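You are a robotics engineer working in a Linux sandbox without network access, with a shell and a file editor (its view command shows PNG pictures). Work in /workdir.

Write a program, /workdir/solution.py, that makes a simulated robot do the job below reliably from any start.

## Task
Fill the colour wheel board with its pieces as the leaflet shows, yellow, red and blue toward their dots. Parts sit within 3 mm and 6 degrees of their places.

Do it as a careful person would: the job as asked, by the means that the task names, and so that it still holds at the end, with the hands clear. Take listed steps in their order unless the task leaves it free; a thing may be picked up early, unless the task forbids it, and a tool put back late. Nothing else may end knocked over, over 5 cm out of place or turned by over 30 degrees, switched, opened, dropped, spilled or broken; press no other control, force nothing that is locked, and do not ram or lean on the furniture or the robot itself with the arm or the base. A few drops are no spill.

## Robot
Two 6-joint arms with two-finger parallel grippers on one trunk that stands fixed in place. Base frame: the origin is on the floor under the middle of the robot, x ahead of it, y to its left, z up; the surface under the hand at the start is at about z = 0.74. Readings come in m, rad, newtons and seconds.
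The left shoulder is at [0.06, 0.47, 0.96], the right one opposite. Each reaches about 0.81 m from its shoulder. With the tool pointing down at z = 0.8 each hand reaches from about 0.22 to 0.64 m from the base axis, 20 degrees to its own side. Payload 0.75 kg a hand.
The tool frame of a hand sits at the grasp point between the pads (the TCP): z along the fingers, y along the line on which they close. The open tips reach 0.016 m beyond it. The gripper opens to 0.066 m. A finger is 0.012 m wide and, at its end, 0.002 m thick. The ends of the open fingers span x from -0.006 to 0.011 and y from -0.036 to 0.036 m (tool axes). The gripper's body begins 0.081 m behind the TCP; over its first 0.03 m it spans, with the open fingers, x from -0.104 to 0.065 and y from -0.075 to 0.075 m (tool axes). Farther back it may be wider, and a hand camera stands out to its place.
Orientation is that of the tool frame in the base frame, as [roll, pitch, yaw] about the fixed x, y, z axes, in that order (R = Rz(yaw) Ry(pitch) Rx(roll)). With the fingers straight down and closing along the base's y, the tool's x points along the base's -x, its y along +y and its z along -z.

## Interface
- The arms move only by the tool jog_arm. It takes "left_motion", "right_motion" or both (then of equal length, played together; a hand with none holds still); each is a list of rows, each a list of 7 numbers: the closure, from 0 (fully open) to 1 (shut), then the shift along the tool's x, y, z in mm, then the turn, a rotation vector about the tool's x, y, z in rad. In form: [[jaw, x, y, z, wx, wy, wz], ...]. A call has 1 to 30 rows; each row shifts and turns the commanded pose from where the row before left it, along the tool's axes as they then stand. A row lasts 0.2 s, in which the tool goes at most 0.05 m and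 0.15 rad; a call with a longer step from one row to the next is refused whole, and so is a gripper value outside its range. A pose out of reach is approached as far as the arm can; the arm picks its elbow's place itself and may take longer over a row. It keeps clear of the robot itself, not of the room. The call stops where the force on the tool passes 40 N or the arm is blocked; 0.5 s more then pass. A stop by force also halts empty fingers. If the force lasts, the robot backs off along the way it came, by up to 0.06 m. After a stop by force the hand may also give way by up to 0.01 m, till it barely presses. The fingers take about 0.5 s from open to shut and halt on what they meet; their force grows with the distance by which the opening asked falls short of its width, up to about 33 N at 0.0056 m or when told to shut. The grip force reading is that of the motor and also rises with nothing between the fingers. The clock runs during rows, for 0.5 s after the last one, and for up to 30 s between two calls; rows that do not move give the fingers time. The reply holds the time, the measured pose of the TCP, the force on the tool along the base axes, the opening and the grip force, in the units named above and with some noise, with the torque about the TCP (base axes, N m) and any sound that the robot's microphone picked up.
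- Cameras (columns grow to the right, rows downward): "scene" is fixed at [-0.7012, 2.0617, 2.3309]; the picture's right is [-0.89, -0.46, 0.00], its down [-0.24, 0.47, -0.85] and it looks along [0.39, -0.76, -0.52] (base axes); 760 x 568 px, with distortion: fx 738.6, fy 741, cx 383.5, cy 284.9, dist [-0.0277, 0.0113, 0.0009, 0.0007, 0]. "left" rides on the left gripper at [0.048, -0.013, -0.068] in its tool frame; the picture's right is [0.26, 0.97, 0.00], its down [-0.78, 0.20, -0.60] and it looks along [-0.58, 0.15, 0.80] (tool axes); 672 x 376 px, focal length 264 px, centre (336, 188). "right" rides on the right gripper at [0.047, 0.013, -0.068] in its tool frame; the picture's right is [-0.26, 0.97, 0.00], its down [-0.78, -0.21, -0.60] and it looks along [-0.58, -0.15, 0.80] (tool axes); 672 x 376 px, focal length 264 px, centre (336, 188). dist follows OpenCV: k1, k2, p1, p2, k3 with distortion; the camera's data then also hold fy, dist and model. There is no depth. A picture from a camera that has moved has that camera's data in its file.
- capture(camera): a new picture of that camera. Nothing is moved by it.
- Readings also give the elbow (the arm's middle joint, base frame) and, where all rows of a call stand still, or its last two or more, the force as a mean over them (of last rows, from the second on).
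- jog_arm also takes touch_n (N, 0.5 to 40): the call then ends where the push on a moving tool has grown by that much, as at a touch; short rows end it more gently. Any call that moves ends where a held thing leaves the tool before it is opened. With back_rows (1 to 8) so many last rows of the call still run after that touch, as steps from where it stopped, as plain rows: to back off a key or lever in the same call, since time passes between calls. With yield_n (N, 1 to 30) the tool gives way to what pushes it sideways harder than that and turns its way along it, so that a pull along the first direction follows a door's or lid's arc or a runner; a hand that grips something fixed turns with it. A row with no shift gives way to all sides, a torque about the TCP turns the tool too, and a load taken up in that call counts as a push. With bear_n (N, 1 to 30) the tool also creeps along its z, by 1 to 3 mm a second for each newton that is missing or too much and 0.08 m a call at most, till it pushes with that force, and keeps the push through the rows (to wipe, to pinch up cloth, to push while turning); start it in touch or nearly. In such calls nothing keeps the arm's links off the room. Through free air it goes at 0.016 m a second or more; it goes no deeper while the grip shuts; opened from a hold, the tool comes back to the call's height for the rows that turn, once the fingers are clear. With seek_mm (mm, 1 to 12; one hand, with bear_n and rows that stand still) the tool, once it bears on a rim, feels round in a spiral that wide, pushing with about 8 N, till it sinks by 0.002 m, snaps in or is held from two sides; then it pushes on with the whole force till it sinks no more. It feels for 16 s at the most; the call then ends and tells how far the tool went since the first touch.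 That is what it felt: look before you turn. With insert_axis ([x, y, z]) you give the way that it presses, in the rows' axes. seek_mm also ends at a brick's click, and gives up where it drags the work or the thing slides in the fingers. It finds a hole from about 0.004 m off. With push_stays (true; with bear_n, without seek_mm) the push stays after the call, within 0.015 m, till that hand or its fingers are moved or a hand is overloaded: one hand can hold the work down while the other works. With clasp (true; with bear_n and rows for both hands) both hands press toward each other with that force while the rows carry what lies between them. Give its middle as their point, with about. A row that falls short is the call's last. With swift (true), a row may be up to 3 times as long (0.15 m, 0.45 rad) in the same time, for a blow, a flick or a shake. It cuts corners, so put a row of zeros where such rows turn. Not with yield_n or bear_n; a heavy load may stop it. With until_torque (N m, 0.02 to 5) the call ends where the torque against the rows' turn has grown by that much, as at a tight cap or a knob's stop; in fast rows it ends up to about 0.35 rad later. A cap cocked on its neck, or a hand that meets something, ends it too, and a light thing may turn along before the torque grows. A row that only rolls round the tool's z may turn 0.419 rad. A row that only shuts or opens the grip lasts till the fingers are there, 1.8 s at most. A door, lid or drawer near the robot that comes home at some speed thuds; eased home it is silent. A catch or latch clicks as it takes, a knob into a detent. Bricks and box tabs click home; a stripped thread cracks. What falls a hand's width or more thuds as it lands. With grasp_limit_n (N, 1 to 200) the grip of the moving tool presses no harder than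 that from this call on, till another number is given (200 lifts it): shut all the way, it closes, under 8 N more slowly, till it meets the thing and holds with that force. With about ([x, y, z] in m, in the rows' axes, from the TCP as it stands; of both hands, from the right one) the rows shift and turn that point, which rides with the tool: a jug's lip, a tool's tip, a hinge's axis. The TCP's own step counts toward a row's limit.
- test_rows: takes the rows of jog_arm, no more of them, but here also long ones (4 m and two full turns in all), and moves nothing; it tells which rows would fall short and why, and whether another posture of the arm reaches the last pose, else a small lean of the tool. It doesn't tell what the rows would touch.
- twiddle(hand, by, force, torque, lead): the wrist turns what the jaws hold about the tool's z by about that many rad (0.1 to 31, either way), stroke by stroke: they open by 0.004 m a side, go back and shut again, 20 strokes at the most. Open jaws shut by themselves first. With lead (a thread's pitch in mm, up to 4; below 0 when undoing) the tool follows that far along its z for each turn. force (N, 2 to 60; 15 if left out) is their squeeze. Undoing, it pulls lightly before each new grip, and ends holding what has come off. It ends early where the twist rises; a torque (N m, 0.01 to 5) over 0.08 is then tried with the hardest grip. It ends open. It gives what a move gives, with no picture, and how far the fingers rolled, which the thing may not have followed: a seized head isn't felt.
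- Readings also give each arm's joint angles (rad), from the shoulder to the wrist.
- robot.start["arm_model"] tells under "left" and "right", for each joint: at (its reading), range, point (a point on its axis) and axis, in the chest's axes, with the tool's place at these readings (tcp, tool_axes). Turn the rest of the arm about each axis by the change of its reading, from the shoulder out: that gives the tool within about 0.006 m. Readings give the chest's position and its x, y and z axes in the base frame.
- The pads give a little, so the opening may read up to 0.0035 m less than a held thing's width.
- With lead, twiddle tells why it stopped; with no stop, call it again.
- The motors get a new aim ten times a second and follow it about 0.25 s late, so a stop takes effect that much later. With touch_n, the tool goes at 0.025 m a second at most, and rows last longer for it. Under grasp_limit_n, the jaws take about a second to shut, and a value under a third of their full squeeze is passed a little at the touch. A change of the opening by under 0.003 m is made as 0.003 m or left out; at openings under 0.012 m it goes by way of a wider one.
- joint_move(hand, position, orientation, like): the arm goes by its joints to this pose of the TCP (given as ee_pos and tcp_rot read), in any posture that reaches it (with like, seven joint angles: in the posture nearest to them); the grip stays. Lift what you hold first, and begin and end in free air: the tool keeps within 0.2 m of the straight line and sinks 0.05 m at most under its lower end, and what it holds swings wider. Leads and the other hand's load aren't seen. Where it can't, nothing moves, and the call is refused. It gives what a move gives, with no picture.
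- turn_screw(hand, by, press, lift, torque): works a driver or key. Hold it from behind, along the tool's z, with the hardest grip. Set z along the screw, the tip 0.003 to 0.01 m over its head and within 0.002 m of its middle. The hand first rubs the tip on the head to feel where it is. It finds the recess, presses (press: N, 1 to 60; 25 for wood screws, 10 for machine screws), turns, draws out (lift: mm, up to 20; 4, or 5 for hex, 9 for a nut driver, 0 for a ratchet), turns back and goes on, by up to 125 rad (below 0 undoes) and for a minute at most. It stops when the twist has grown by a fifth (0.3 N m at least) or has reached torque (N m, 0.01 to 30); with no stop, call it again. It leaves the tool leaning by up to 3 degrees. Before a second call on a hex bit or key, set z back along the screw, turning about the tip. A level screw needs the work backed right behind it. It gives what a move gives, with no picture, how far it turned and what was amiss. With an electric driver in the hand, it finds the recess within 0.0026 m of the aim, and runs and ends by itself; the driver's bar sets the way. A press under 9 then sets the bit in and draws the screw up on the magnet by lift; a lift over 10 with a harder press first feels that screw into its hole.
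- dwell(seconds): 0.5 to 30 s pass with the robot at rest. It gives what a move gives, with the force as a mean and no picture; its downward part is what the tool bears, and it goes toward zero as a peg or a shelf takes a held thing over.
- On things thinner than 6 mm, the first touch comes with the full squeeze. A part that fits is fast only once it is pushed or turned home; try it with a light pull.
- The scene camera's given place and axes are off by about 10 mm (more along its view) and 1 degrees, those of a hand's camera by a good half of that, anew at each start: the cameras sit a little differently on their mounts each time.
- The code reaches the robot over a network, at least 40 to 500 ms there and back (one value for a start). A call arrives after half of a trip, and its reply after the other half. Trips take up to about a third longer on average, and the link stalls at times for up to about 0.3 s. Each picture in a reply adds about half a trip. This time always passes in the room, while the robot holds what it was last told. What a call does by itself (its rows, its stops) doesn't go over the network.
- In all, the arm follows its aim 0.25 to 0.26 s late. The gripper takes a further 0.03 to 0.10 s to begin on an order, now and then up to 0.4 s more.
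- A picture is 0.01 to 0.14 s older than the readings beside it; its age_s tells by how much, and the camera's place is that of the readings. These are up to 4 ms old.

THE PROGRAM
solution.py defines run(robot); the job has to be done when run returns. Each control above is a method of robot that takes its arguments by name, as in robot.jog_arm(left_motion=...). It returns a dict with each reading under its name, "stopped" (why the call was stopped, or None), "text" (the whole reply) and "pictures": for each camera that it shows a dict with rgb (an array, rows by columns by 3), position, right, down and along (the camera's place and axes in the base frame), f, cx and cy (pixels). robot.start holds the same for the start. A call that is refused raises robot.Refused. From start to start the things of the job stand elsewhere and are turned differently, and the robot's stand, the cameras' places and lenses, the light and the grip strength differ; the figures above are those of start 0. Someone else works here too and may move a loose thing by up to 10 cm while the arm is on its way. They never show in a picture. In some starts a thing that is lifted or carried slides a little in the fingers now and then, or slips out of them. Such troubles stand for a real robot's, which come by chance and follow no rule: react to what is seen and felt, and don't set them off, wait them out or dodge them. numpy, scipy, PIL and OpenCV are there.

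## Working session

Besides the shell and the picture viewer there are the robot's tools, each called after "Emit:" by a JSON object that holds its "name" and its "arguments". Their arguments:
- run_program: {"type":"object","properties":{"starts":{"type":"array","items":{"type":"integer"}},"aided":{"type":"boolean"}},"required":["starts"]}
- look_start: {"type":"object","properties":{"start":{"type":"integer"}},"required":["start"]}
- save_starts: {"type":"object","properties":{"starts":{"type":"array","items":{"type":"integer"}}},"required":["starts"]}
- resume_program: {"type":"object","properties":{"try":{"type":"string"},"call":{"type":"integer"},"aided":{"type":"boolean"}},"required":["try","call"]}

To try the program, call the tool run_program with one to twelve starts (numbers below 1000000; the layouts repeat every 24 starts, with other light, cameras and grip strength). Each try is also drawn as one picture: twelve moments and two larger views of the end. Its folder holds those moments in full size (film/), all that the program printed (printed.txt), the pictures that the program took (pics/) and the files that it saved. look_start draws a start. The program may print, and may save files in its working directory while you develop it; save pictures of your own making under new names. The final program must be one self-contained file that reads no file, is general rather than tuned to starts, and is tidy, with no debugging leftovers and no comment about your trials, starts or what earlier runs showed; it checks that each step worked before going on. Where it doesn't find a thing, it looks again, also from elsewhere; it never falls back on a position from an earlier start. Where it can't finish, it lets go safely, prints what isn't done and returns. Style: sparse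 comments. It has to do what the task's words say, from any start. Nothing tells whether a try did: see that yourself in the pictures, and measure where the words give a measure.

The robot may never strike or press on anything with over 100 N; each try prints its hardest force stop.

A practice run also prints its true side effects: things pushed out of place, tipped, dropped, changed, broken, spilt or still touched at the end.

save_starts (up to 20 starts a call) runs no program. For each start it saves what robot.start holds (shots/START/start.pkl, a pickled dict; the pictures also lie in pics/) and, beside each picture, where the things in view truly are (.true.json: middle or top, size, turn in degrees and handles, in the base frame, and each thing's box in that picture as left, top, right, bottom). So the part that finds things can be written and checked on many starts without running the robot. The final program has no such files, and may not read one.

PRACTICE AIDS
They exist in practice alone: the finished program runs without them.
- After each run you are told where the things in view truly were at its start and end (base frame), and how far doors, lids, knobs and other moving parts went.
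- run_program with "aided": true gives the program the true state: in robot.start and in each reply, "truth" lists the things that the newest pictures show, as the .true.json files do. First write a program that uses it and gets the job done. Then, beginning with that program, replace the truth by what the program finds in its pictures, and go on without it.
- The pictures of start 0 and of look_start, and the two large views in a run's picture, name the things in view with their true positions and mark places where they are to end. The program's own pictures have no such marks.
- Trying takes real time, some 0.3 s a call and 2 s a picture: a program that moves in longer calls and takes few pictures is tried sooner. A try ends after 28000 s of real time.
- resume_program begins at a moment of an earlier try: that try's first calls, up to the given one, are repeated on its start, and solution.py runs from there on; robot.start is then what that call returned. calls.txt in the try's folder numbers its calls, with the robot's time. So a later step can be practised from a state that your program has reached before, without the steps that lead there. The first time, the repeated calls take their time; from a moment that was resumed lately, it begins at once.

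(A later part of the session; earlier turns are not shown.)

```bash
cd /workdir && ls && wc -l src/*.py dev/*.py && cat build.sh && cat src/a_geom.py
```

```text
__pycache__
build.sh
dev
mont.py
pics
runs
shots
solution.py
src
src_v1
start0
v
   123 src/a_geom.py
   470 src/b_vision.py
   177 src/c_arm.py
   181 src/d_scene.py
   106 src/e_plan.py
   552 src/f_job.py
  1609 dev/_all.py
    18 dev/b1.py
    33 dev/c1.py
    16 dev/f0.py
    52 dev/f1.py
    21 dev/fake.py
    24 dev/g1.py
    19 dev/g2.py
    20 dev/g3.py
    15 dev/geo0.py
    77 dev/geo1.py
    11 dev/k1.py
    15 dev/k2.py
     9 dev/k3.py
    13 dev/k4.py
    29 dev/kin.py
    38 dev/lib.py
    10 dev/m1.py
     7 dev/p0.py
    19 dev/p1.py
    93 dev/p2.py
    32 dev/p3.py
    14 dev/p4.py
     9 dev/p5.py
    15 dev/r1.py
    25 dev/r2.py
    12 dev/r3.py
    20 dev/r4.py
     7 dev/s1.py
     7 dev/s2.py
    35 dev/t1.py
    19 dev/t10.py
    15 dev/t11.py
    15 dev/t12.py
    10 dev/t13.py
    17 dev/t14.py
    32 dev/t2.py
    23 dev/t3.py
     6 dev/t4.py
     6 dev/t5.py
    17 dev/t6.py
    13 dev/t7.py
    16 dev/t8.py
    32 dev/t9.py
   100 dev/vis0.py
    27 dev/x_land.py
     6 dev/x_main.py
    16 dev/x_step.py
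     4 dev/x_survey.py
    42 dev/z_log.py
  4349 total
#!/bin/sh
# ./build.sh dev [extra]  |  ./build.sh
cd /workdir
if [ "$1" = dev ]; then shift; cat src/[a-y]_*.py "$@" dev/z_log.py > solution.py
else cat src/[a-y]_*.py | grep -v '#DEV$' > solution.py; fi
python -m py_compile solution.py
"""Fill the colour wheel board with its 18 pieces, in the leaflet's order."""
import itertools
from collections import Counter

import cv2
import numpy as np
from numpy.linalg import norm
from scipy.optimize import linear_sum_assignment
from scipy.spatial.transform import Rotation

MM = 1e-3
DEG = np.pi / 180
UP = np.array([0., 0., 1.])

# The board's frame lies in its top face, x toward the yellow dot.
TABLE_Z = 0.74
BOARD_H = 21.5 * MM
POCKET = 6 * MM
RIM_R, RING_OUT, RING_IN, WALL, HEXAGON_R, DOT_R = np.array([126.3, 110.2, 78.5, 1.6, 72.1, 119]) * MM

# A piece's frame lies in its top face, z along the knob, x away from the board's middle.
THICK, KNOB_R, KNOB_H = 9 * MM, 6.4 * MM, 16 * MM
PIECE_Z, BOARD_Z = TABLE_Z + THICK, TABLE_Z + BOARD_H
OUTLINE = {
    'segment': np.array([(15.38, 9.5), (12.39, 26.55), (-17.58, 18.61), (-15.78, 6.29),
                         (-15.78, -6.29), (-17.58, -18.61), (12.39, -26.55), (15.38, -9.5)]) * MM,
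    'kite': np.array([(41.1, 0), (-11.75, 30.5), (-29.35, 0), (-11.75, -30.5)]) * MM,
    'triangle': np.array([(23, 0), (-11.5, 59.5), (-11.5, -59.5)]) * MM}
SEAT_R = {'segment': 94 * MM, 'kite': 30.2 * MM, 'triangle': 48.2 * MM}

# Clockwise from the yellow dot, 30 degrees apart, with the hue of each paint.
HUE = {'yellow': 55, 'amber': 40, 'orange': 23.5, 'vermilion': 9, 'red': -3, 'magenta': -36,
       'violet': -86, 'indigo': -117, 'blue': -140, 'turquoise': -174, 'green': 129, 'lime': 75}
ORDER = ([(c, 'triangle') for c in ('green', 'violet', 'orange')]
         + [(c, 'kite') for c in ('blue', 'red', 'yellow')]
         + [(c, 'segment') for c in ('blue', 'red', 'yellow', 'green', 'violet', 'orange',
                                     'lime', 'turquoise', 'indigo', 'magenta', 'vermilion', 'amber')])


def turn(v):
    return Rotation.from_rotvec(np.asarray(v, float)).as_matrix()


def about(axis, angle):
    i, j = (axis + 1) % 3, (axis + 2) % 3
    out = np.zeros(np.shape(angle) + (3, 3))
    out[..., axis, axis] = 1
    out[..., i, i] = out[..., j, j] = np.cos(angle)
    out[..., j, i], out[..., i, j] = np.sin(angle), -np.sin(angle)
    return out


def frame(rot=np.eye(3), pos=(0, 0, 0)):
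    rot, pos = np.asarray(rot), np.asarray(pos)
    out = np.zeros(np.broadcast_shapes(rot.shape[:-2], pos.shape[:-1]) + (4, 4))
    out[..., :3, :3], out[..., :3, 3], out[..., 3, 3] = rot, pos, 1
    return out


def shift(x, y, z):
    return frame(pos=(x, y, z))


def flat(pos, yaw):
    return frame(about(2, yaw), pos)


def inv(t):
    rot = np.swapaxes(t[..., :3, :3], -1, -2)
    return frame(rot, -(rot @ t[..., :3, 3:])[..., 0])


def apply(t, points):
    return points @ np.swapaxes(t[..., :3, :3], -1, -2) + t[..., None, :3, 3]


def twist(x):
    return frame(turn(x[..., 3:]), x[..., :3])


def untwist(t):
    return np.concatenate([t[..., :3, 3], Rotation.from_matrix(t[..., :3, :3]).as_rotvec()], -1)


def yaw_of(t):
    return np.arctan2(t[..., 1, 0] - t[..., 0, 1], t[..., 0, 0] + t[..., 1, 1])


def lean_of(t):
    return np.arccos(np.clip(t[..., 2, 2], -1, 1))


def apart(a, b):
    return norm((a - b)[..., :2, 3], axis=-1)


def wrap(angle):
    return (angle + np.pi) % (2 * np.pi) - np.pi


def lift(xy, z=0.):
    xy = np.asarray(xy, float)
    return np.concatenate([xy, np.full(xy.shape[:-1] + (1,), z)], -1)


def circle(angles):
    return np.stack([np.cos(angles), np.sin(angles)], -1)


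def grid(*axes):
    return np.stack(np.meshgrid(*axes, indexing='ij'), -1).reshape(-1, len(axes))


def span(half, step):
    n = int(round(half / step))
    return np.arange(-n, n + 1) * step


def seat(name):
    """Pose of a piece in its pocket, in the board's frame."""
    colour, kind = name
    angle = -30 * DEG * list(HUE).index(colour)
    return flat(lift(SEAT_R[kind] * circle(angle), THICK - POCKET), angle)
```

```bash
cd /workdir && cat src/b_vision.py src/c_arm.py
```

```text
# ---------------------------------------------------------------- pictures

FINGERTIP = np.array([2.3, 0, 16.5]) * MM
FINGER_PARTS = [np.array(part) * MM for part in (
    [(x, y, 16.5) for x in (-2.7, 7.3) for y in (0, 1.8)] + [(x, y, -38) for x in (-21.5, 18.5) for y in (5, 25.5)],
    [(x, y, z) for x, z in ((18, -35), (26, -41), (29, -48), (29, -60), (-30, -60), (-22, -35)) for y in (4, 27)])]
KNOB_BEVEL = 1.5 * MM
WOOD = .33 * np.exp(37j * DEG)
KNOB_HULL = np.vstack([lift(KNOB_R * circle(np.arange(12) * 30 * DEG), z) for z in (0, KNOB_H)])
BOARD_HULL = np.vstack([lift(RIM_R * circle(np.arange(36) * 10 * DEG), z) for z in (0, -BOARD_H)])


def nominal_mount(hand):
    s = 1 if hand == 'right' else -1
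    axes = [[-.256 * s, -.7755, -.577], [.9667, -.2055 * s, -.1527 * s], [0, -.5969, .8023]]
    return frame(Rotation.from_matrix(axes).as_matrix(), (.0475, .013 * s, -.068))


def body_hull(kind):
    return np.vstack([lift(OUTLINE[kind], z) for z in (0, -THICK)])


def chroma_of(rgb):
    r, g, b = np.moveaxis(rgb, -1, 0)
    return (r - .5 * (g + b) + .866j * (g - b)) / (np.maximum(np.maximum(r, g), b) + 12)


def likeness(chroma, paint):
    """1 where a colour is that paint in any light, 0 where it is not."""
    along = chroma / paint
    return np.clip(along.real, 0, 1) * np.exp(-(along.imag / (.4 * np.maximum(along.real, .2))) ** 2)


class View:
    """A hand camera's picture, white-balanced, with the arm's readings beside it."""

    def __init__(self, picture, arm):
        self.arm, self.q, self.width = arm, arm.q.copy(), arm.width
        self.f, self.centre = picture['f'], np.array([picture['cx'], picture['cy']]) - .5
        raw = cv2.GaussianBlur(np.asarray(picture['rgb'], np.float32), (0, 0), .6)
        self.size = np.array(raw.shape[1::-1])
        self.burnt = (raw.max(2) > 250).astype(np.float32)
        self.im = raw / self.white_of(raw)
        self.lum = np.log(self.im[..., :2].mean(2) + 60)
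        self.warm = (self.im[..., 0] - self.im[..., 2]) / (self.im.mean(2) + 40)

    def white_of(self, raw):
        pixels = raw[::4, ::4].reshape(-1, 3)
        pixels = pixels[(pixels.min(1) > 100) & (pixels.max(1) < 250) & (abs(chroma_of(pixels / self.arm.white)) < .13)]
        if len(pixels) > 600:
            pixels = pixels[pixels.sum(1) >= np.median(pixels.sum(1))]
            self.arm.white = np.median(pixels / pixels.mean(1)[:, None], 0)
        return self.arm.white

    @property
    def pose(self):
        return self.arm.tool(self.q) @ self.arm.mount

    def pixels(self, points):
        return points[..., :2] / np.maximum(points[..., 2:], 4 * MM) * self.f + self.centre

    def project(self, pose, points):
        return self.pixels(apply(pose, points))

    def sample(self, image, uv):
        flat_uv = np.asarray(uv, np.float32).reshape(-1, 2)
        padded = np.zeros((len(flat_uv) // 1024 + 1, 1024, 2), np.float32)
        padded.reshape(-1, 2)[:len(flat_uv)] = flat_uv
        out = cv2.remap(image, padded, None, cv2.INTER_LINEAR, borderMode=cv2.BORDER_CONSTANT)
        return out.reshape((-1,) + image.shape[2:])[:len(flat_uv)].reshape(np.shape(uv)[:-1] + image.shape[2:])

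    def cover(self, mask, pose, hull, grow=2):
        points = apply(pose, hull)
        if points[:, 2].max() > 10 * MM:
            corners = cv2.convexHull(np.int32(np.clip(self.pixels(points), -8000, 8000) * 4))
            cv2.fillConvexPoly(mask, corners, 0, cv2.LINE_8, 2)
            cv2.polylines(mask, [corners], True, 0, 2 * grow, cv2.LINE_8, 2)

    def cover_piece(self, mask, pose, kind, grow=2):
        self.cover(mask, pose, body_hull(kind), grow)
        self.cover(mask, pose, KNOB_HULL, grow)

    def free(self):
        """Mask of what the gripper does not hide."""
        mask = np.zeros(self.im.shape[:2], np.float32)
        mask[2:-2, 2:-2] = 1
        for side, part in itertools.product((-1, 1), FINGER_PARTS):
            self.cover(mask, inv(self.arm.mount), (part + (0, self.width / 2, 0)) * (1, side, 1), 3)
        dark = cv2.morphologyEx(np.uint8(self.im.max(2) < 80), cv2.MORPH_OPEN, np.ones((15, 15)))
        dark[:self.size[1] * 2 // 3] = 0
        mask[cv2.dilate(dark, np.ones((9, 9))) > 0] = 0
        return mask


class Edges:
    """Points on an object's edges, with their directions, outward sides and how they show in a picture."""

    def __init__(self, points, along, outward, contrast, mask, weight=1.):
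        self.points, self.along, self.outward = (np.asarray(a, float).reshape(-1, 3) for a in (points, along, outward))
        self.contrast, self.mask, self.weight = contrast, mask, weight

    def moved(self, pose):
        rot = pose[:3, :3].T
        return Edges(apply(pose, self.points), self.along @ rot, self.outward @ rot, self.contrast, self.mask, self.weight)

    def shown(self, view, pose):
        points, rot = apply(pose, self.points), pose[:3, :3].T
        uv = view.pixels(points)
        normal = (view.pixels(points + 1e-4 * self.along @ rot) - uv)[:, ::-1] * (1, -1)
        normal /= norm(normal, axis=1)[:, None] + 1e-12
        normal *= np.sign(((view.pixels(points + 1e-4 * self.outward @ rot) - uv) * normal).sum(1))[:, None]
        seen = (points[:, 2] > 15 * MM) & (view.sample(self.mask, uv) > .9)
        return self.points[seen], uv[seen], normal[seen]

    def match(self, view, pose, reach):
        points, uv, normal = self.shown(view, pose)
        steps = span(reach + 2, .5)
        line = uv[:, None] + steps[:, None] * normal[:, None]
        contrast = self.contrast(line)[:, 1:-1]
        contrast = np.minimum(contrast, 2 + .3 * contrast)
        steps = steps[2:-2]
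        best = np.clip((contrast * (1 - .5 * (steps / (reach + 1)) ** 2)).argmax(1), 1, len(steps) - 2)
        left, mid, right = (contrast[np.arange(len(best)), best + k] for k in (-1, 0, 1))
        offset = steps[best] + .5 * np.clip(.5 * (left - right) / np.minimum(left - 2 * mid + right, -1e-6), -1, 1)
        return points, uv + offset[:, None] * normal, normal, np.clip(mid - .2, 0, 1), np.full(len(uv), self.weight)


def fall_of(view, image, unit):
    def contrast(line):
        values = view.sample(image, line)
        return (values[:, :-2] - values[:, 2:]) / unit
    return contrast


def paint_edge(view, paint, inner=False):
    """Where the paint ends, whatever shadow lies beyond; or, if inner, where it only changes its shade."""
    colour = 2 / 3 * (paint * np.exp(-2j * np.pi / 3 * np.arange(3))).real
    colour = np.float32(colour + 1 - colour.max())

    def contrast(line):
        rgb = view.sample(view.im, line)
        change = (rgb[:, :-2] - rgb[:, 2:]) / (3 + .012 * (rgb[:, :-2] + rgb[:, 2:]).max(2))[..., None]
        rgb = np.pad(rgb, ((0, 0), (5, 5), (0, 0)), 'edge')
        like = likeness(chroma_of(rgb), paint)
        if inner:
            return .5 * norm(change, axis=2) * np.clip(2 * np.minimum(like[:, 2:-10], like[:, 10:-2]), 0, 1)
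        beyond = (rgb[:, 12:] + 5) / norm(rgb[:, 12:] + 5, axis=2)[..., None]
        own = colour - (beyond @ colour)[..., None] * beyond
        return (change * own).sum(2) / np.maximum(norm(own, axis=2), .2) * np.clip(3 * like[:, 2:-10], .15, 1)
    return contrast


class Fit:
    """An object's pose in the camera's frame, found by drawing its edges onto those in the picture."""

    def __init__(self, view, start, model, sigma, reaches, prior=None):
        self.view, self.pose = view, start
        prior = start if prior is None else prior
        firmness = np.diag(1 / np.square(sigma)) if np.ndim(sigma) == 1 else sigma
        for reach in reaches:
            parts = [edges.match(view, self.pose, reach) for edges in model(self.pose)]
            points, found, normal, strength, weight = (np.concatenate(a) for a in zip(*parts))
            for _ in range(4):
                at = apply(self.pose, points)
                miss = ((view.pixels(at) - found) * normal).sum(1)
                slope = np.c_[normal, -(normal * at[:, :2]).sum(1) / at[:, 2]] * view.f / at[:, 2:] @ self.pose[:3, :3]
                slope = np.c_[slope, np.cross(points, slope)]
                trust = weight * strength / (1 + (2.5 * miss / reach) ** 2) ** 2
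                self.information = slope.T @ (slope * trust[:, None])
                pull = slope.T @ (trust * miss) + firmness @ untwist(inv(prior) @ self.pose)
                self.pose = self.pose @ twist(-np.linalg.solve(self.information + firmness, pull))
        self.count = len(points)
        self.support = (strength * np.exp(-miss ** 2)).sum()
        self.score = self.support / max(self.count, 1)

    @property
    def world(self):
        return self.view.pose @ self.pose


def fit_fingers(views):
    """Where the camera really sits on the hand, from the open fingers, which stay put in its pictures."""
    view, mount = views[0], views[0].arm.mount
    bright = np.sort([v.im.max(2) for v in views], 0)[-1 - len(views) // 4]
    lines = [((7.3, 1.8, 16.5), (14.7, 17.3, -19.5), (1, 1, .5), 20), ((7.3, 0, 16.5), (-2.7, 0, 16.5), (0, 0, 1), 8),
             ((-2.7, 0, 16.5), (-15.1, 3.4, -19.5), (-1, -1, 0), 20)]
    rows = np.vstack([np.array([(a + t * np.subtract(b, a) + (0, view.width / MM / 2, 0), np.subtract(b, a), out)
                                for t in np.linspace(.08, .92, n)]) * (1, side, 1)
                      for side in (-1, 1) for a, b, out, n in lines])
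    edges = Edges(rows[:, 0] * MM - FINGERTIP, rows[:, 1] / 10, rows[:, 2], fall_of(view, -bright, 15),
                  np.ones_like(bright))
    start = inv(mount) @ frame(pos=FINGERTIP)
    points, _, normal = edges.shown(view, start)
    dark = cv2.GaussianBlur(np.clip((150 - bright) / 60, 0, 1), (0, 0), 1)
    moves = np.float32(grid(*[span(21 * MM, 1.5 * MM)] * 3))
    uv = view.pixels(np.float32(apply(start, points)) + moves[:, None])
    score = (view.sample(dark, uv - 4 * normal) - view.sample(dark, uv + 4 * normal)).mean(1)
    start = frame(pos=moves[score.argmax()]) @ start
    return Fit(view, start, lambda pose: [edges], [.01] * 3 + [.1 * DEG] * 3, (5, 3, 2, 2))


# ---------------------------------------------------------------- pieces

def depth_in(kind, points):
    """How far inside a piece's outline these points lie."""
    corners = np.float32(OUTLINE[kind] / MM)
    return np.array([cv2.pointPolygonTest(corners, tuple(p), True) for p in points / MM]) * MM


def border_of(corners):
    rows = np.array([(a + t * (b - a), (b - a) / norm(b - a)) for a, b in zip(corners, np.roll(corners, -1, 0))
                     for t in np.linspace(0, 1, int(norm(b - a) / (2 * MM)) + 2)[1:-1]])
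    return lift(rows[:, 0]), lift(rows[:, 1]), np.cross(lift(rows[:, 1]), UP)


def top_points(kind):
    points = grid(span(60 * MM, 2 * MM), span(60 * MM, 2 * MM))
    return lift(points[(depth_in(kind, points) > 2 * MM) & (norm(points, axis=1) > KNOB_R + 2 * MM)])


BORDER = {kind: border_of(corners) for kind, corners in OUTLINE.items()}
TOP_POINTS = {kind: top_points(kind) for kind in OUTLINE}
RING = lift(circle(np.arange(24) * 15 * DEG))


def piece_model(view, kind, paint, mask, thick=THICK):
    """Edges of a piece, of whose sides so much shows."""
    points, along, outward = BORDER[kind]
    outer, inner = paint_edge(view, paint), paint_edge(view, paint, True)

    def model(pose):
        eye = inv(pose)[:3, 3]
        clear = mask.copy()
        view.cover(clear, pose, KNOB_HULL)
        side = ((eye - points) * outward).sum(1) / ((eye - points) ** 2).sum(1) * thick * view.f
        edges = [Edges(points[pick] - depth * UP, along[pick], outward[pick], contrast, clear)
                 for pick, depth, contrast in ((side < 0, 0, outer), (side > 3, 0, inner), (side >= 0, thick, outer))]
        knob = KNOB_R * RING + np.where(RING @ eye < KNOB_R, KNOB_H - KNOB_BEVEL, 0)[:, None] * UP
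        pick = depth_in(kind, (eye + (knob - eye) * eye[2] / (eye[2] - knob[:, 2:]) + 2 * MM * RING)[:, :2]) > 0
        return edges + [Edges(knob[pick], np.cross(UP, RING[pick]), -RING[pick], outer, mask)]
    return model


def paint_of(view, pose, kind, mask):
    """Colour of a piece's top face, the share of that face that is of this colour, and its brightness."""
    clear = mask.copy()
    view.cover(clear, pose, KNOB_HULL, 1)
    uv = view.project(pose, TOP_POINTS[kind])
    uv = uv[view.sample(clear, uv) > .9]
    if len(uv) < 10:
        return 1e-3 + 0j, 0., 0.
    rgb = view.sample(view.im, uv)
    chroma = chroma_of(rgb)
    sound = view.sample(view.burnt, uv) < .3
    good = chroma[sound] if sound.mean() > .2 else chroma
    paint = np.median(good.real) + 1j * np.median(good.imag) + 1e-6
    return paint, np.mean(likeness(chroma, paint) > .4), np.median(rgb.max(1))


class Sighting:
    """A piece in one picture. score tells how well its outline fits, weight how far it is to be trusted."""

    def __init__(self, kind, fit, mask, shape=1.):
        self.kind, self.fit, view = kind, fit, fit.view
        self.paint, evenness, brightness = paint_of(view, fit.pose, kind, mask)
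        self.hue = np.angle(self.paint) / DEG
        # Warm paints look redder in the shade.
        self.hue += .04 * (200 - brightness) * np.exp(-((self.hue - 30) / 30) ** 2)
        self.shown = view.sample(mask, view.project(fit.pose, TOP_POINTS[kind])).mean()
        self.score = fit.score * evenness * shape
        uv = view.project(fit.pose, lift(grid(*[span(2 * MM, 2 * MM)] * 2), KNOB_H))
        knob = chroma_of(view.sample(view.im, uv)).mean()
        wooden = abs(knob - .2 * np.exp(35j * DEG)) < .22 and view.sample(mask, uv).mean() > .5
        knobbed = np.clip((abs(knob - self.paint) - .06) / .1, 0, 1) if wooden else .15
        painted = .15 if abs(self.hue - 37) < 13 and abs(self.paint) < .38 else 1
        eye = inv(fit.pose)[:3, 3]
        self.weight = self.score ** 2 * self.shown * knobbed * painted * min(1, 1.3 * eye[2] / norm(eye))


def match_outline(like, eye):
    """Best kind, shift and turn of a piece in a map of likeness seen from above, 2 mm to a cell."""
    half = 38
    slant = -eye[:2] / eye[2] / (2 * MM)
    knob = np.int32(np.r_[np.zeros(2), slant * KNOB_H][[1, 0, 3, 2]] * 8 + half * 8 + .5).reshape(2, 2)
    best = []
    for kind, corners in OUTLINE.items():
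        tries = []
        for yaw in np.arange(36) * 10 * DEG:
            top = corners @ about(2, yaw)[:2, :2].T / (2 * MM) + half
            body = np.zeros((2 * half + 1,) * 2, np.float32)
            for depth in (0, THICK / 2, THICK):
                cv2.fillPoly(body, [np.int32((top - slant * depth)[:, ::-1] * 8 + .5)], 1, cv2.LINE_8, 3)
            core = cv2.erode(body, np.ones((2, 2)))
            template = core - .8 * (cv2.dilate(body, cv2.getStructuringElement(cv2.MORPH_ELLIPSE, (7, 7))) - body)
            cv2.line(template, tuple(knob[0].tolist()), tuple(knob[1].tolist()), 0, 6, cv2.LINE_8, 3)
            score = cv2.matchTemplate(like, template, cv2.TM_CCORR) / np.abs(template).sum()
            cell = np.unravel_index(score.argmax(), score.shape)
< truncated lines 300-364 >
... 4, 4))
    for scale, count in ((1, 6000), (.5, 2500), (.3, 1500), (.2, 1500), (.1, 1000)):
        poses = np.resize(poses, (count, 4, 4)) @ twist(scale * random.normal(size=(count, 6)) @ spread)
        top, foot, beside, below, knob = (view.sample(painted, view.project(poses, probe))
                                          for probe in probes + [4.5 * MM * RING[::3] + KNOB_H * UP])
        score = (.7 * top + .3 * foot - np.minimum(beside, below)).mean(1) - .3 * knob.mean(1)
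        poses = poses[np.argsort(-score)[:count // 50]]
    model, firmness = piece_model(view, kind, paint, mask), np.linalg.inv(spread.T @ spread)
    fits = [Fit(view, pose, model, firmness, (6, 4, 3, 2.5, 2)) for pose in poses[:3]]
    return Sighting(kind, max(fits, key=lambda f: f.support), mask)


def fit_held(view, kind, guess):
    """The piece in the fingers; guess is its pose in the tool's frame."""
    mask, start = view.free(), inv(view.arm.mount) @ guess
    across = guess[1, :3]
    along = np.cross(across, UP)
    axes = np.array([across, along, np.cross(along, across)])
    motion = np.block([[axes, np.zeros((3, 3))], [np.cross(8 * MM * UP, axes), axes]])
    spread = motion * np.array([.15 * MM, MM, .7 * MM, .7 * DEG, .25 * DEG, 2 * DEG])[:, None]
    paint = paint_of(view, start, kind, mask)[0]
    near = Sighting(kind, Fit(view, start, piece_model(view, kind, paint, mask), np.linalg.inv(spread.T @ spread),
                              (12, 9, 6, 4, 3, 2.5, 2.5)), mask)
    if near.score > .8:
        return near
    far = search_piece(view, kind, paint, mask, start, spread * np.array([1, 3, 4, 12, 2, 4])[:, None])
    return far if far.score > near.score + .1 else near


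def fit_seated(view, kind, place, paint, mask):
    """The piece near this place in the camera's frame, and whether it lies flat in its pocket."""
    fits = [Fit(view, place, piece_model(view, kind, paint, mask, thick), [MM, MM, .1 * MM, .1 * DEG, .1 * DEG, DEG],
                (8, 6, 4, 3, 2, 2)) for thick in (THICK - POCKET, THICK)]
    sunk = Sighting(kind, max(fits, key=lambda f: f.score), mask)
    free = search_piece(view, kind, paint, mask, place @ shift(0, 0, 3 * MM), np.diag([4 * MM] * 3 + [7 * DEG] * 3))
    flat_off, free_off = inv(place) @ sunk.fit.pose, inv(place) @ free.fit.pose
    note('seated', None, sunk.score, untwist(flat_off)[[0, 1, 5]] * (1e3, 1e3, 57), free.score, untwist(free_off) * DEVS)  #DEV
    perched = free.score > sunk.score + .12 and (lean_of(free_off) > 4.5 * DEG or free_off[2, 3] > 4 * MM)
    home = norm(flat_off[:2, 3]) < 2.6 * MM and abs(yaw_of(flat_off)) < 4 * DEG and abs(np.angle(sunk.paint / paint)) < 14 * DEG
    return (sunk, True) if home and sunk.score > .4 and not perched else (free, False)


# ---------------------------------------------------------------- board

def pocket_edges():
    rows = []
    for k in range(12):
        middle = -30 * DEG * k
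        for u in circle(middle + np.linspace(-12, 12, 13) * DEG):
            rows += [(*RING_OUT * u, *-u, k), (*RING_IN * u, *u, k)]
        for side in (-1, 1):
            u = circle(middle + side * 15 * DEG)
            inward = side * np.array([u[1], -u[0]])
            rows += [(*r * u + WALL * inward, *inward, k) for r in np.linspace(.082, .106, 8)]
    for u in circle((30 + 60 * np.arange(6)) * DEG):
        rows += [(*HEXAGON_R * .866 * u + t * np.array([-u[1], u[0]]), *-u, 12) for t in np.linspace(-.032, .032, 20)]
    rows = np.array(rows)
    return lift(rows[:, :2]), lift(rows[:, 2:4]), rows[:, 4]


POCKET_EDGES = pocket_edges()


def board_model(view, pose, mask, placed):
    """Edges of the board near this pose: its rim, its empty pockets and the tops of the placed pieces."""
    wood, tops = mask.copy(), mask.copy()
    for name in placed:
        view.cover_piece(wood, pose @ placed[name].pose, name[1], 3)
        view.cover(tops, pose @ placed[name].pose, KNOB_HULL, 3)
    points, inward, _ = POCKET_EDGES
    out = lift(circle(np.arange(1, 360, 2) * DEG))
    out = out[out @ inv(pose)[:3, 3] < RIM_R]
    parts = [Edges(points, np.cross(UP, inward), inward, fall_of(view, view.lum, .05), wood),
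             Edges(out * RIM_R, np.cross(UP, out), out, fall_of(view, view.warm, .05), wood)]
    for name, piece in placed.items():
        at = pose @ piece.pose
        if view.sample(tops, view.project(at, TOP_POINTS[name[1]])).mean() > .2:
            paint = paint_of(view, at, name[1], tops)[0]
            for edges in piece_model(view, name[1], paint, tops, THICK - POCKET)(at)[:3]:
                edges.weight = .6 if name[1] == 'segment' else .2
                parts.append(edges.moved(piece.pose))
    return lambda _: parts


def search_board(view, guess, mask, reach=(.02, .02, .012)):
    """Fit of the empty board, whose place in the camera's frame is known only roughly."""
    model = board_model(view, guess, mask, {})
    points, _, normal = model(guess)[0].shown(view, guess)
    if len(points) < 80:
        return None
    points, normal = points[::2], normal[::2]
    slope = -(cv2.Sobel(view.lum, -1, 1, 0) + 1j * cv2.Sobel(view.lum, -1, 0, 1)) / 8
    moves = grid(*[span(r, d * MM) for r, d in zip(reach, (2, 2, 3))])
    uv = view.pixels(np.float32(apply(guess, points)) + np.float32(moves @ guess[:3, :3].T)[:, None])
    sector = np.round(np.arctan2(normal[:, 1], normal[:, 0]) * 8 / np.pi) % 16
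    score = np.zeros(len(moves))
    for k in np.unique(sector):
        facing = np.clip((slope * np.exp(-1j * k * np.pi / 8)).real / (abs(slope) + 1e-6), 0, 1)
        facing = np.float32(facing ** 4 * np.clip(abs(slope) / .05, 0, 1))
        facing = cv2.GaussianBlur(cv2.dilate(facing, np.ones((5, 5))), (0, 0), 1.5)
        score += view.sample((facing - facing[mask > .5].mean()) * mask, uv[:, sector == k]).sum(1)
    fits = []
    for _ in range(4):
        move = moves[score.argmax()]
        score[norm(moves - move, axis=1) < 7 * MM] = -np.inf
        fits.append(Fit(view, guess @ frame(pos=move), model, [.02] * 3 + [3 * DEG] * 3, (6, 4, 3, 2, 2)))
    return max(fits, key=lambda f: f.support)


# ---------------------------------------------------------------- arms

UPPER_ARM, FOREARM, HAND = np.array([.06, 0, .3]), .3, .2
HAND_DOWN = np.diag([-1., 1, -1])
JOINT_RANGE = np.array([(-2.5, -1.3, .42, -2.6, .3, -2.92), (2.5, 1.14, 2.9, 2.6, 2.08, 2.92)])
OPENING = 66 * MM
# Friction leaves each joint short of its aim by STICK; SPRING is its stiffness in N m per rad.
STICK = np.array([3, 18, 8, 4, 7, 3.5]) * 1e-3
SPRING = np.array([43, 265, 227, 10, 37, 10])
# How far an arm may differ from its model: joint zeros, sag, turn and shift of the camera, place of the shoulder.
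DOUBT = np.array([.03] * 6 + [1e-4, .03, .03, .05, .05, 1e-4] + [.0004] * 3 + [.008] * 3 + [.002] * 3 + [.002] * 3)
SUBSETS = np.array(list(itertools.product((0, 1), repeat=6)))


def chain(q):
    """Tool pose from the shoulder, and the tool's speed and spin for each joint."""
    q = np.moveaxis(q, -1, 0)
    rots = list(itertools.accumulate((about(axis, a) for axis, a in zip((2, 1, 1, 2, 1, 2), q)), np.matmul))
    hand = HAND * rots[5][..., 2]
    fore = hand + FOREARM * rots[2][..., 2]
    whole = fore + rots[1] @ UPPER_ARM
    axes = np.stack([rot[..., axis] for rot, axis in zip(rots, (2, 1, 1, 2, 1, 2))], -2)
    return frame(rots[5], whole), np.cross(axes, np.stack([whole, whole, fore, hand, hand, hand], -2)), axes


def unchain(t):
    x, y, z = np.moveaxis(t[..., :3, 3] - HAND * t[..., :3, 2], -1, 0)
    upper, skew = norm(UPPER_ARM), np.arctan2(UPPER_ARM[0], UPPER_ARM[2])
    bend = np.arccos(np.clip((x * x + y * y + z * z - upper ** 2 - FOREARM ** 2) / (2 * upper * FOREARM), -1, 1))
    waist = np.arctan2(y, x)
    rise = np.arctan2(np.hypot(x, y), z) - np.arctan2(FOREARM * np.sin(bend), upper + FOREARM * np.cos(bend))
    m = about(1, -rise - bend) @ about(2, -waist) @ t[..., :3, :3]
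    return np.stack([waist, rise - skew, bend + skew, np.arctan2(m[..., 1, 2], m[..., 0, 2]),
                     np.arccos(np.clip(m[..., 2, 2], -1, 1)), np.arctan2(m[..., 2, 1], -m[..., 2, 0])], -1)


def rows_needed(poses, stride, swing):
    steps = untwist(inv(poses[:-1]) @ poses[1:])
    return np.maximum(norm(steps[:, :3], axis=1) / stride, norm(steps[:, 3:], axis=1) / swing)


class Setback(Exception):
    """A step did not work; the job looks again and goes on from what it sees."""


class Arm:
    """One arm: q is what its motors read, aim what they are told, tool(q) where the hand truly is."""

    def __init__(self, robot, hand):
        self.robot, self.hand = robot, hand
        model, chest = robot.start['arm_model'][hand], np.array(robot.start['chest position'])
        self.shoulder = chest + model['point'][1]
        self.seat, self.white = nominal_mount(hand), np.ones(3, np.float32)
        self.assume(np.zeros(len(DOUBT)))
        self.read(robot.start)
        self.aim = unchain(frame(np.transpose(model['tool_axes']), chest + model['tcp'] - self.shoulder))
        self.droop, self.heading, self.opening = np.array([0, -.012, 0, 0, -.003, 0]), np.zeros(6), OPENING

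    def assume(self, errors):
        self.errors, self.offset, self.flex = errors, errors[:6], errors[6:12]
        self.mount = frame(pos=FINGERTIP) @ twist(errors[12:18]) @ frame(pos=-FINGERTIP) @ self.seat
        self.base = frame(pos=self.shoulder) @ twist(errors[18:])

    def read(self, reply):
        rot = Rotation.from_euler('xyz', reply[self.hand + '_tcp_rot']).as_matrix()
        self.q = unchain(frame(rot, reply[self.hand + '_ee_pos'] - self.shoulder))
        self.width = reply[self.hand + '_grip_width']

    def tool(self, q=None):
        q = self.q if q is None else q
        return self.base @ chain(q + self.offset + self.flex * chain(q)[1][..., 2])[0]

    def joints(self, tool):
        q = unchain(inv(self.base) @ tool) - self.offset
        return q - self.flex * chain(q - self.flex * chain(q)[1][..., 2])[1][..., 2]

    def look(self):
        return View(self.robot.capture(camera=self.hand)['pictures'][self.hand], self)

    def play(self, aims, opening=None):
        """Send these aims, one to a row, or to several where one would be too long."""
        self.opening = self.opening if opening is None else opening
        aims = np.vstack([self.aim, aims])
        aims[:, 2] = np.maximum(aims[:, 2], .27)
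        aims[:, 5] = np.clip(aims[:, 5], -3.03, 3.03)
        aims[0] = self.aim
        while (parts := np.int32(rows_needed(chain(aims)[0], .049, .147)) + 1).max() > 1:
            aims = np.vstack([aims[0]] + [np.linspace(a, b, n + 1)[1:] for a, b, n in zip(aims, aims[1:], parts)])
        poses = chain(aims)[0]
        rows = untwist(inv(poses[:-1]) @ poses[1:]) * (1e3, 1e3, 1e3, 1, 1, 1)
        rows = np.c_[np.full(len(rows), 1 - self.opening / OPENING), rows]
        for chunk in np.array_split(np.arange(len(rows)), (len(rows) + 29) // 30):
            try:
                reply = self.robot.jog_arm(**{self.hand + '_motion': rows[chunk].tolist()})
            except self.robot.Refused as why:
                raise Setback(f'a move was refused: {why}')
            self.read(reply)
            self.aim = aims[chunk[-1] + 1]
            if reply['stopped']:
                self.aim, self.heading = self.q.copy(), np.zeros(6)
                raise Setback(f'the {self.hand} arm was stopped: {reply["stopped"]}')

    def slack(self):
        """Difference between aim and reading at which friction holds each joint evenly."""
        return self.aim - self.q - self.heading * STICK

    def lead(self, path, slack):
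        """Aims that lead the joints along this path of readings."""
        at, aims = self.q, []
        for goal in path:
            moved = ((goal - at) * self.heading > 1e-9) | (abs(goal - at) > .002)
            self.heading, at = np.where(moved, np.sign(goal - at), self.heading), np.where(moved, goal, at)
            aims.append(at + slack + self.heading * STICK)
        return aims

    def follow(self, legs, opening=None):
        """Go along legs of (tool poses, longest row in m), slowing down at the end."""
        path, at = [], self.q
        for poses, stride in legs:
            leg = np.vstack([at, self.joints(poses)])
            length = np.r_[0, np.cumsum(rows_needed(chain(leg)[0], stride, min(.135, 8 * stride)) + 1e-6)]
            marks = np.linspace(0, length[-1], int(length[-1]) + 2)[1:]
            path += list(np.transpose([np.interp(marks, length, joint) for joint in leg.T]))
            at = path[-1]
        if len(path) > 1:
            path[-1:] = [path[-1] + share * (path[-2] - path[-1]) for share in (.3, .08, 0)]
        self.play(self.lead(path + [at], self.droop), opening)
        self.droop += .15 * np.clip(self.slack() - self.droop, -.01, .01)

    def ease(self, goal):
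        """Go to a pose close by, keeping whatever the aim pushes with."""
        path = self.joints(self.line(goal))
        self.play(self.lead(path[[1, 3, 5, 7, 7]], self.slack()))

    def line(self, goal, start=None):
        start = self.tool() if start is None else start
        return start @ twist(np.linspace(0, 1, 9)[1:, None] * untwist(inv(start) @ goal))

    def miss(self, goal):
        """How far the fingertips are from the goal, along and about the base's axes."""
        tool = self.tool()
        return np.r_[(apply(goal, FINGERTIP[None]) - apply(tool, FINGERTIP[None]))[0], untwist(goal @ inv(tool))[3:]]

    def slope(self):
        _, speed, spin = chain(self.q + self.offset)
        return np.c_[speed + np.cross(spin, self.tool()[:3, :3] @ FINGERTIP), spin].T

    def creep(self, miss, tolerance, force=np.zeros(3), rows=2):
        """A short move by those joints that do it most surely, ending with this extra force on the fingertips."""
        slope, miss = self.slope() / tolerance[:, None], miss / tolerance
        slopes = slope * SUBSETS[:, None]
        steps = np.linalg.solve(slopes.mT @ slopes + np.eye(6) / .05 ** 2, slopes.mT @ miss[:, None])[..., 0]
        scatter = SUBSETS * (.001 + .15 * STICK * abs(np.sign(steps) - self.heading))
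        cost = ((steps @ slope.T - miss) ** 2).sum(1) + (scatter ** 2 @ slope.T ** 2).sum(1)
        step = steps[cost.argmin()]
        heading = np.where(step != 0, np.sign(step), self.heading)
        start = self.aim + .85 * (heading - self.heading) * STICK
        end = start + step + force @ self.slope()[:3] / SPRING
        self.heading = heading
        self.play(np.vstack([np.linspace(start, end, rows + 1)[1:], end]))

    def settle(self, goal, tolerance, tries=6):
        for _ in range(tries):
            miss = self.miss(goal)
            if (abs(miss) < tolerance).all():
                return
            self.creep(miss, tolerance)

    def relax(self):
        """Take back whatever the aim pushes with."""
        self.heading = np.zeros(6)
        self.play([(self.aim + self.q + self.droop) / 2, self.q + self.droop])

    def grip(self, opening):
        self.play([self.aim], opening)
```

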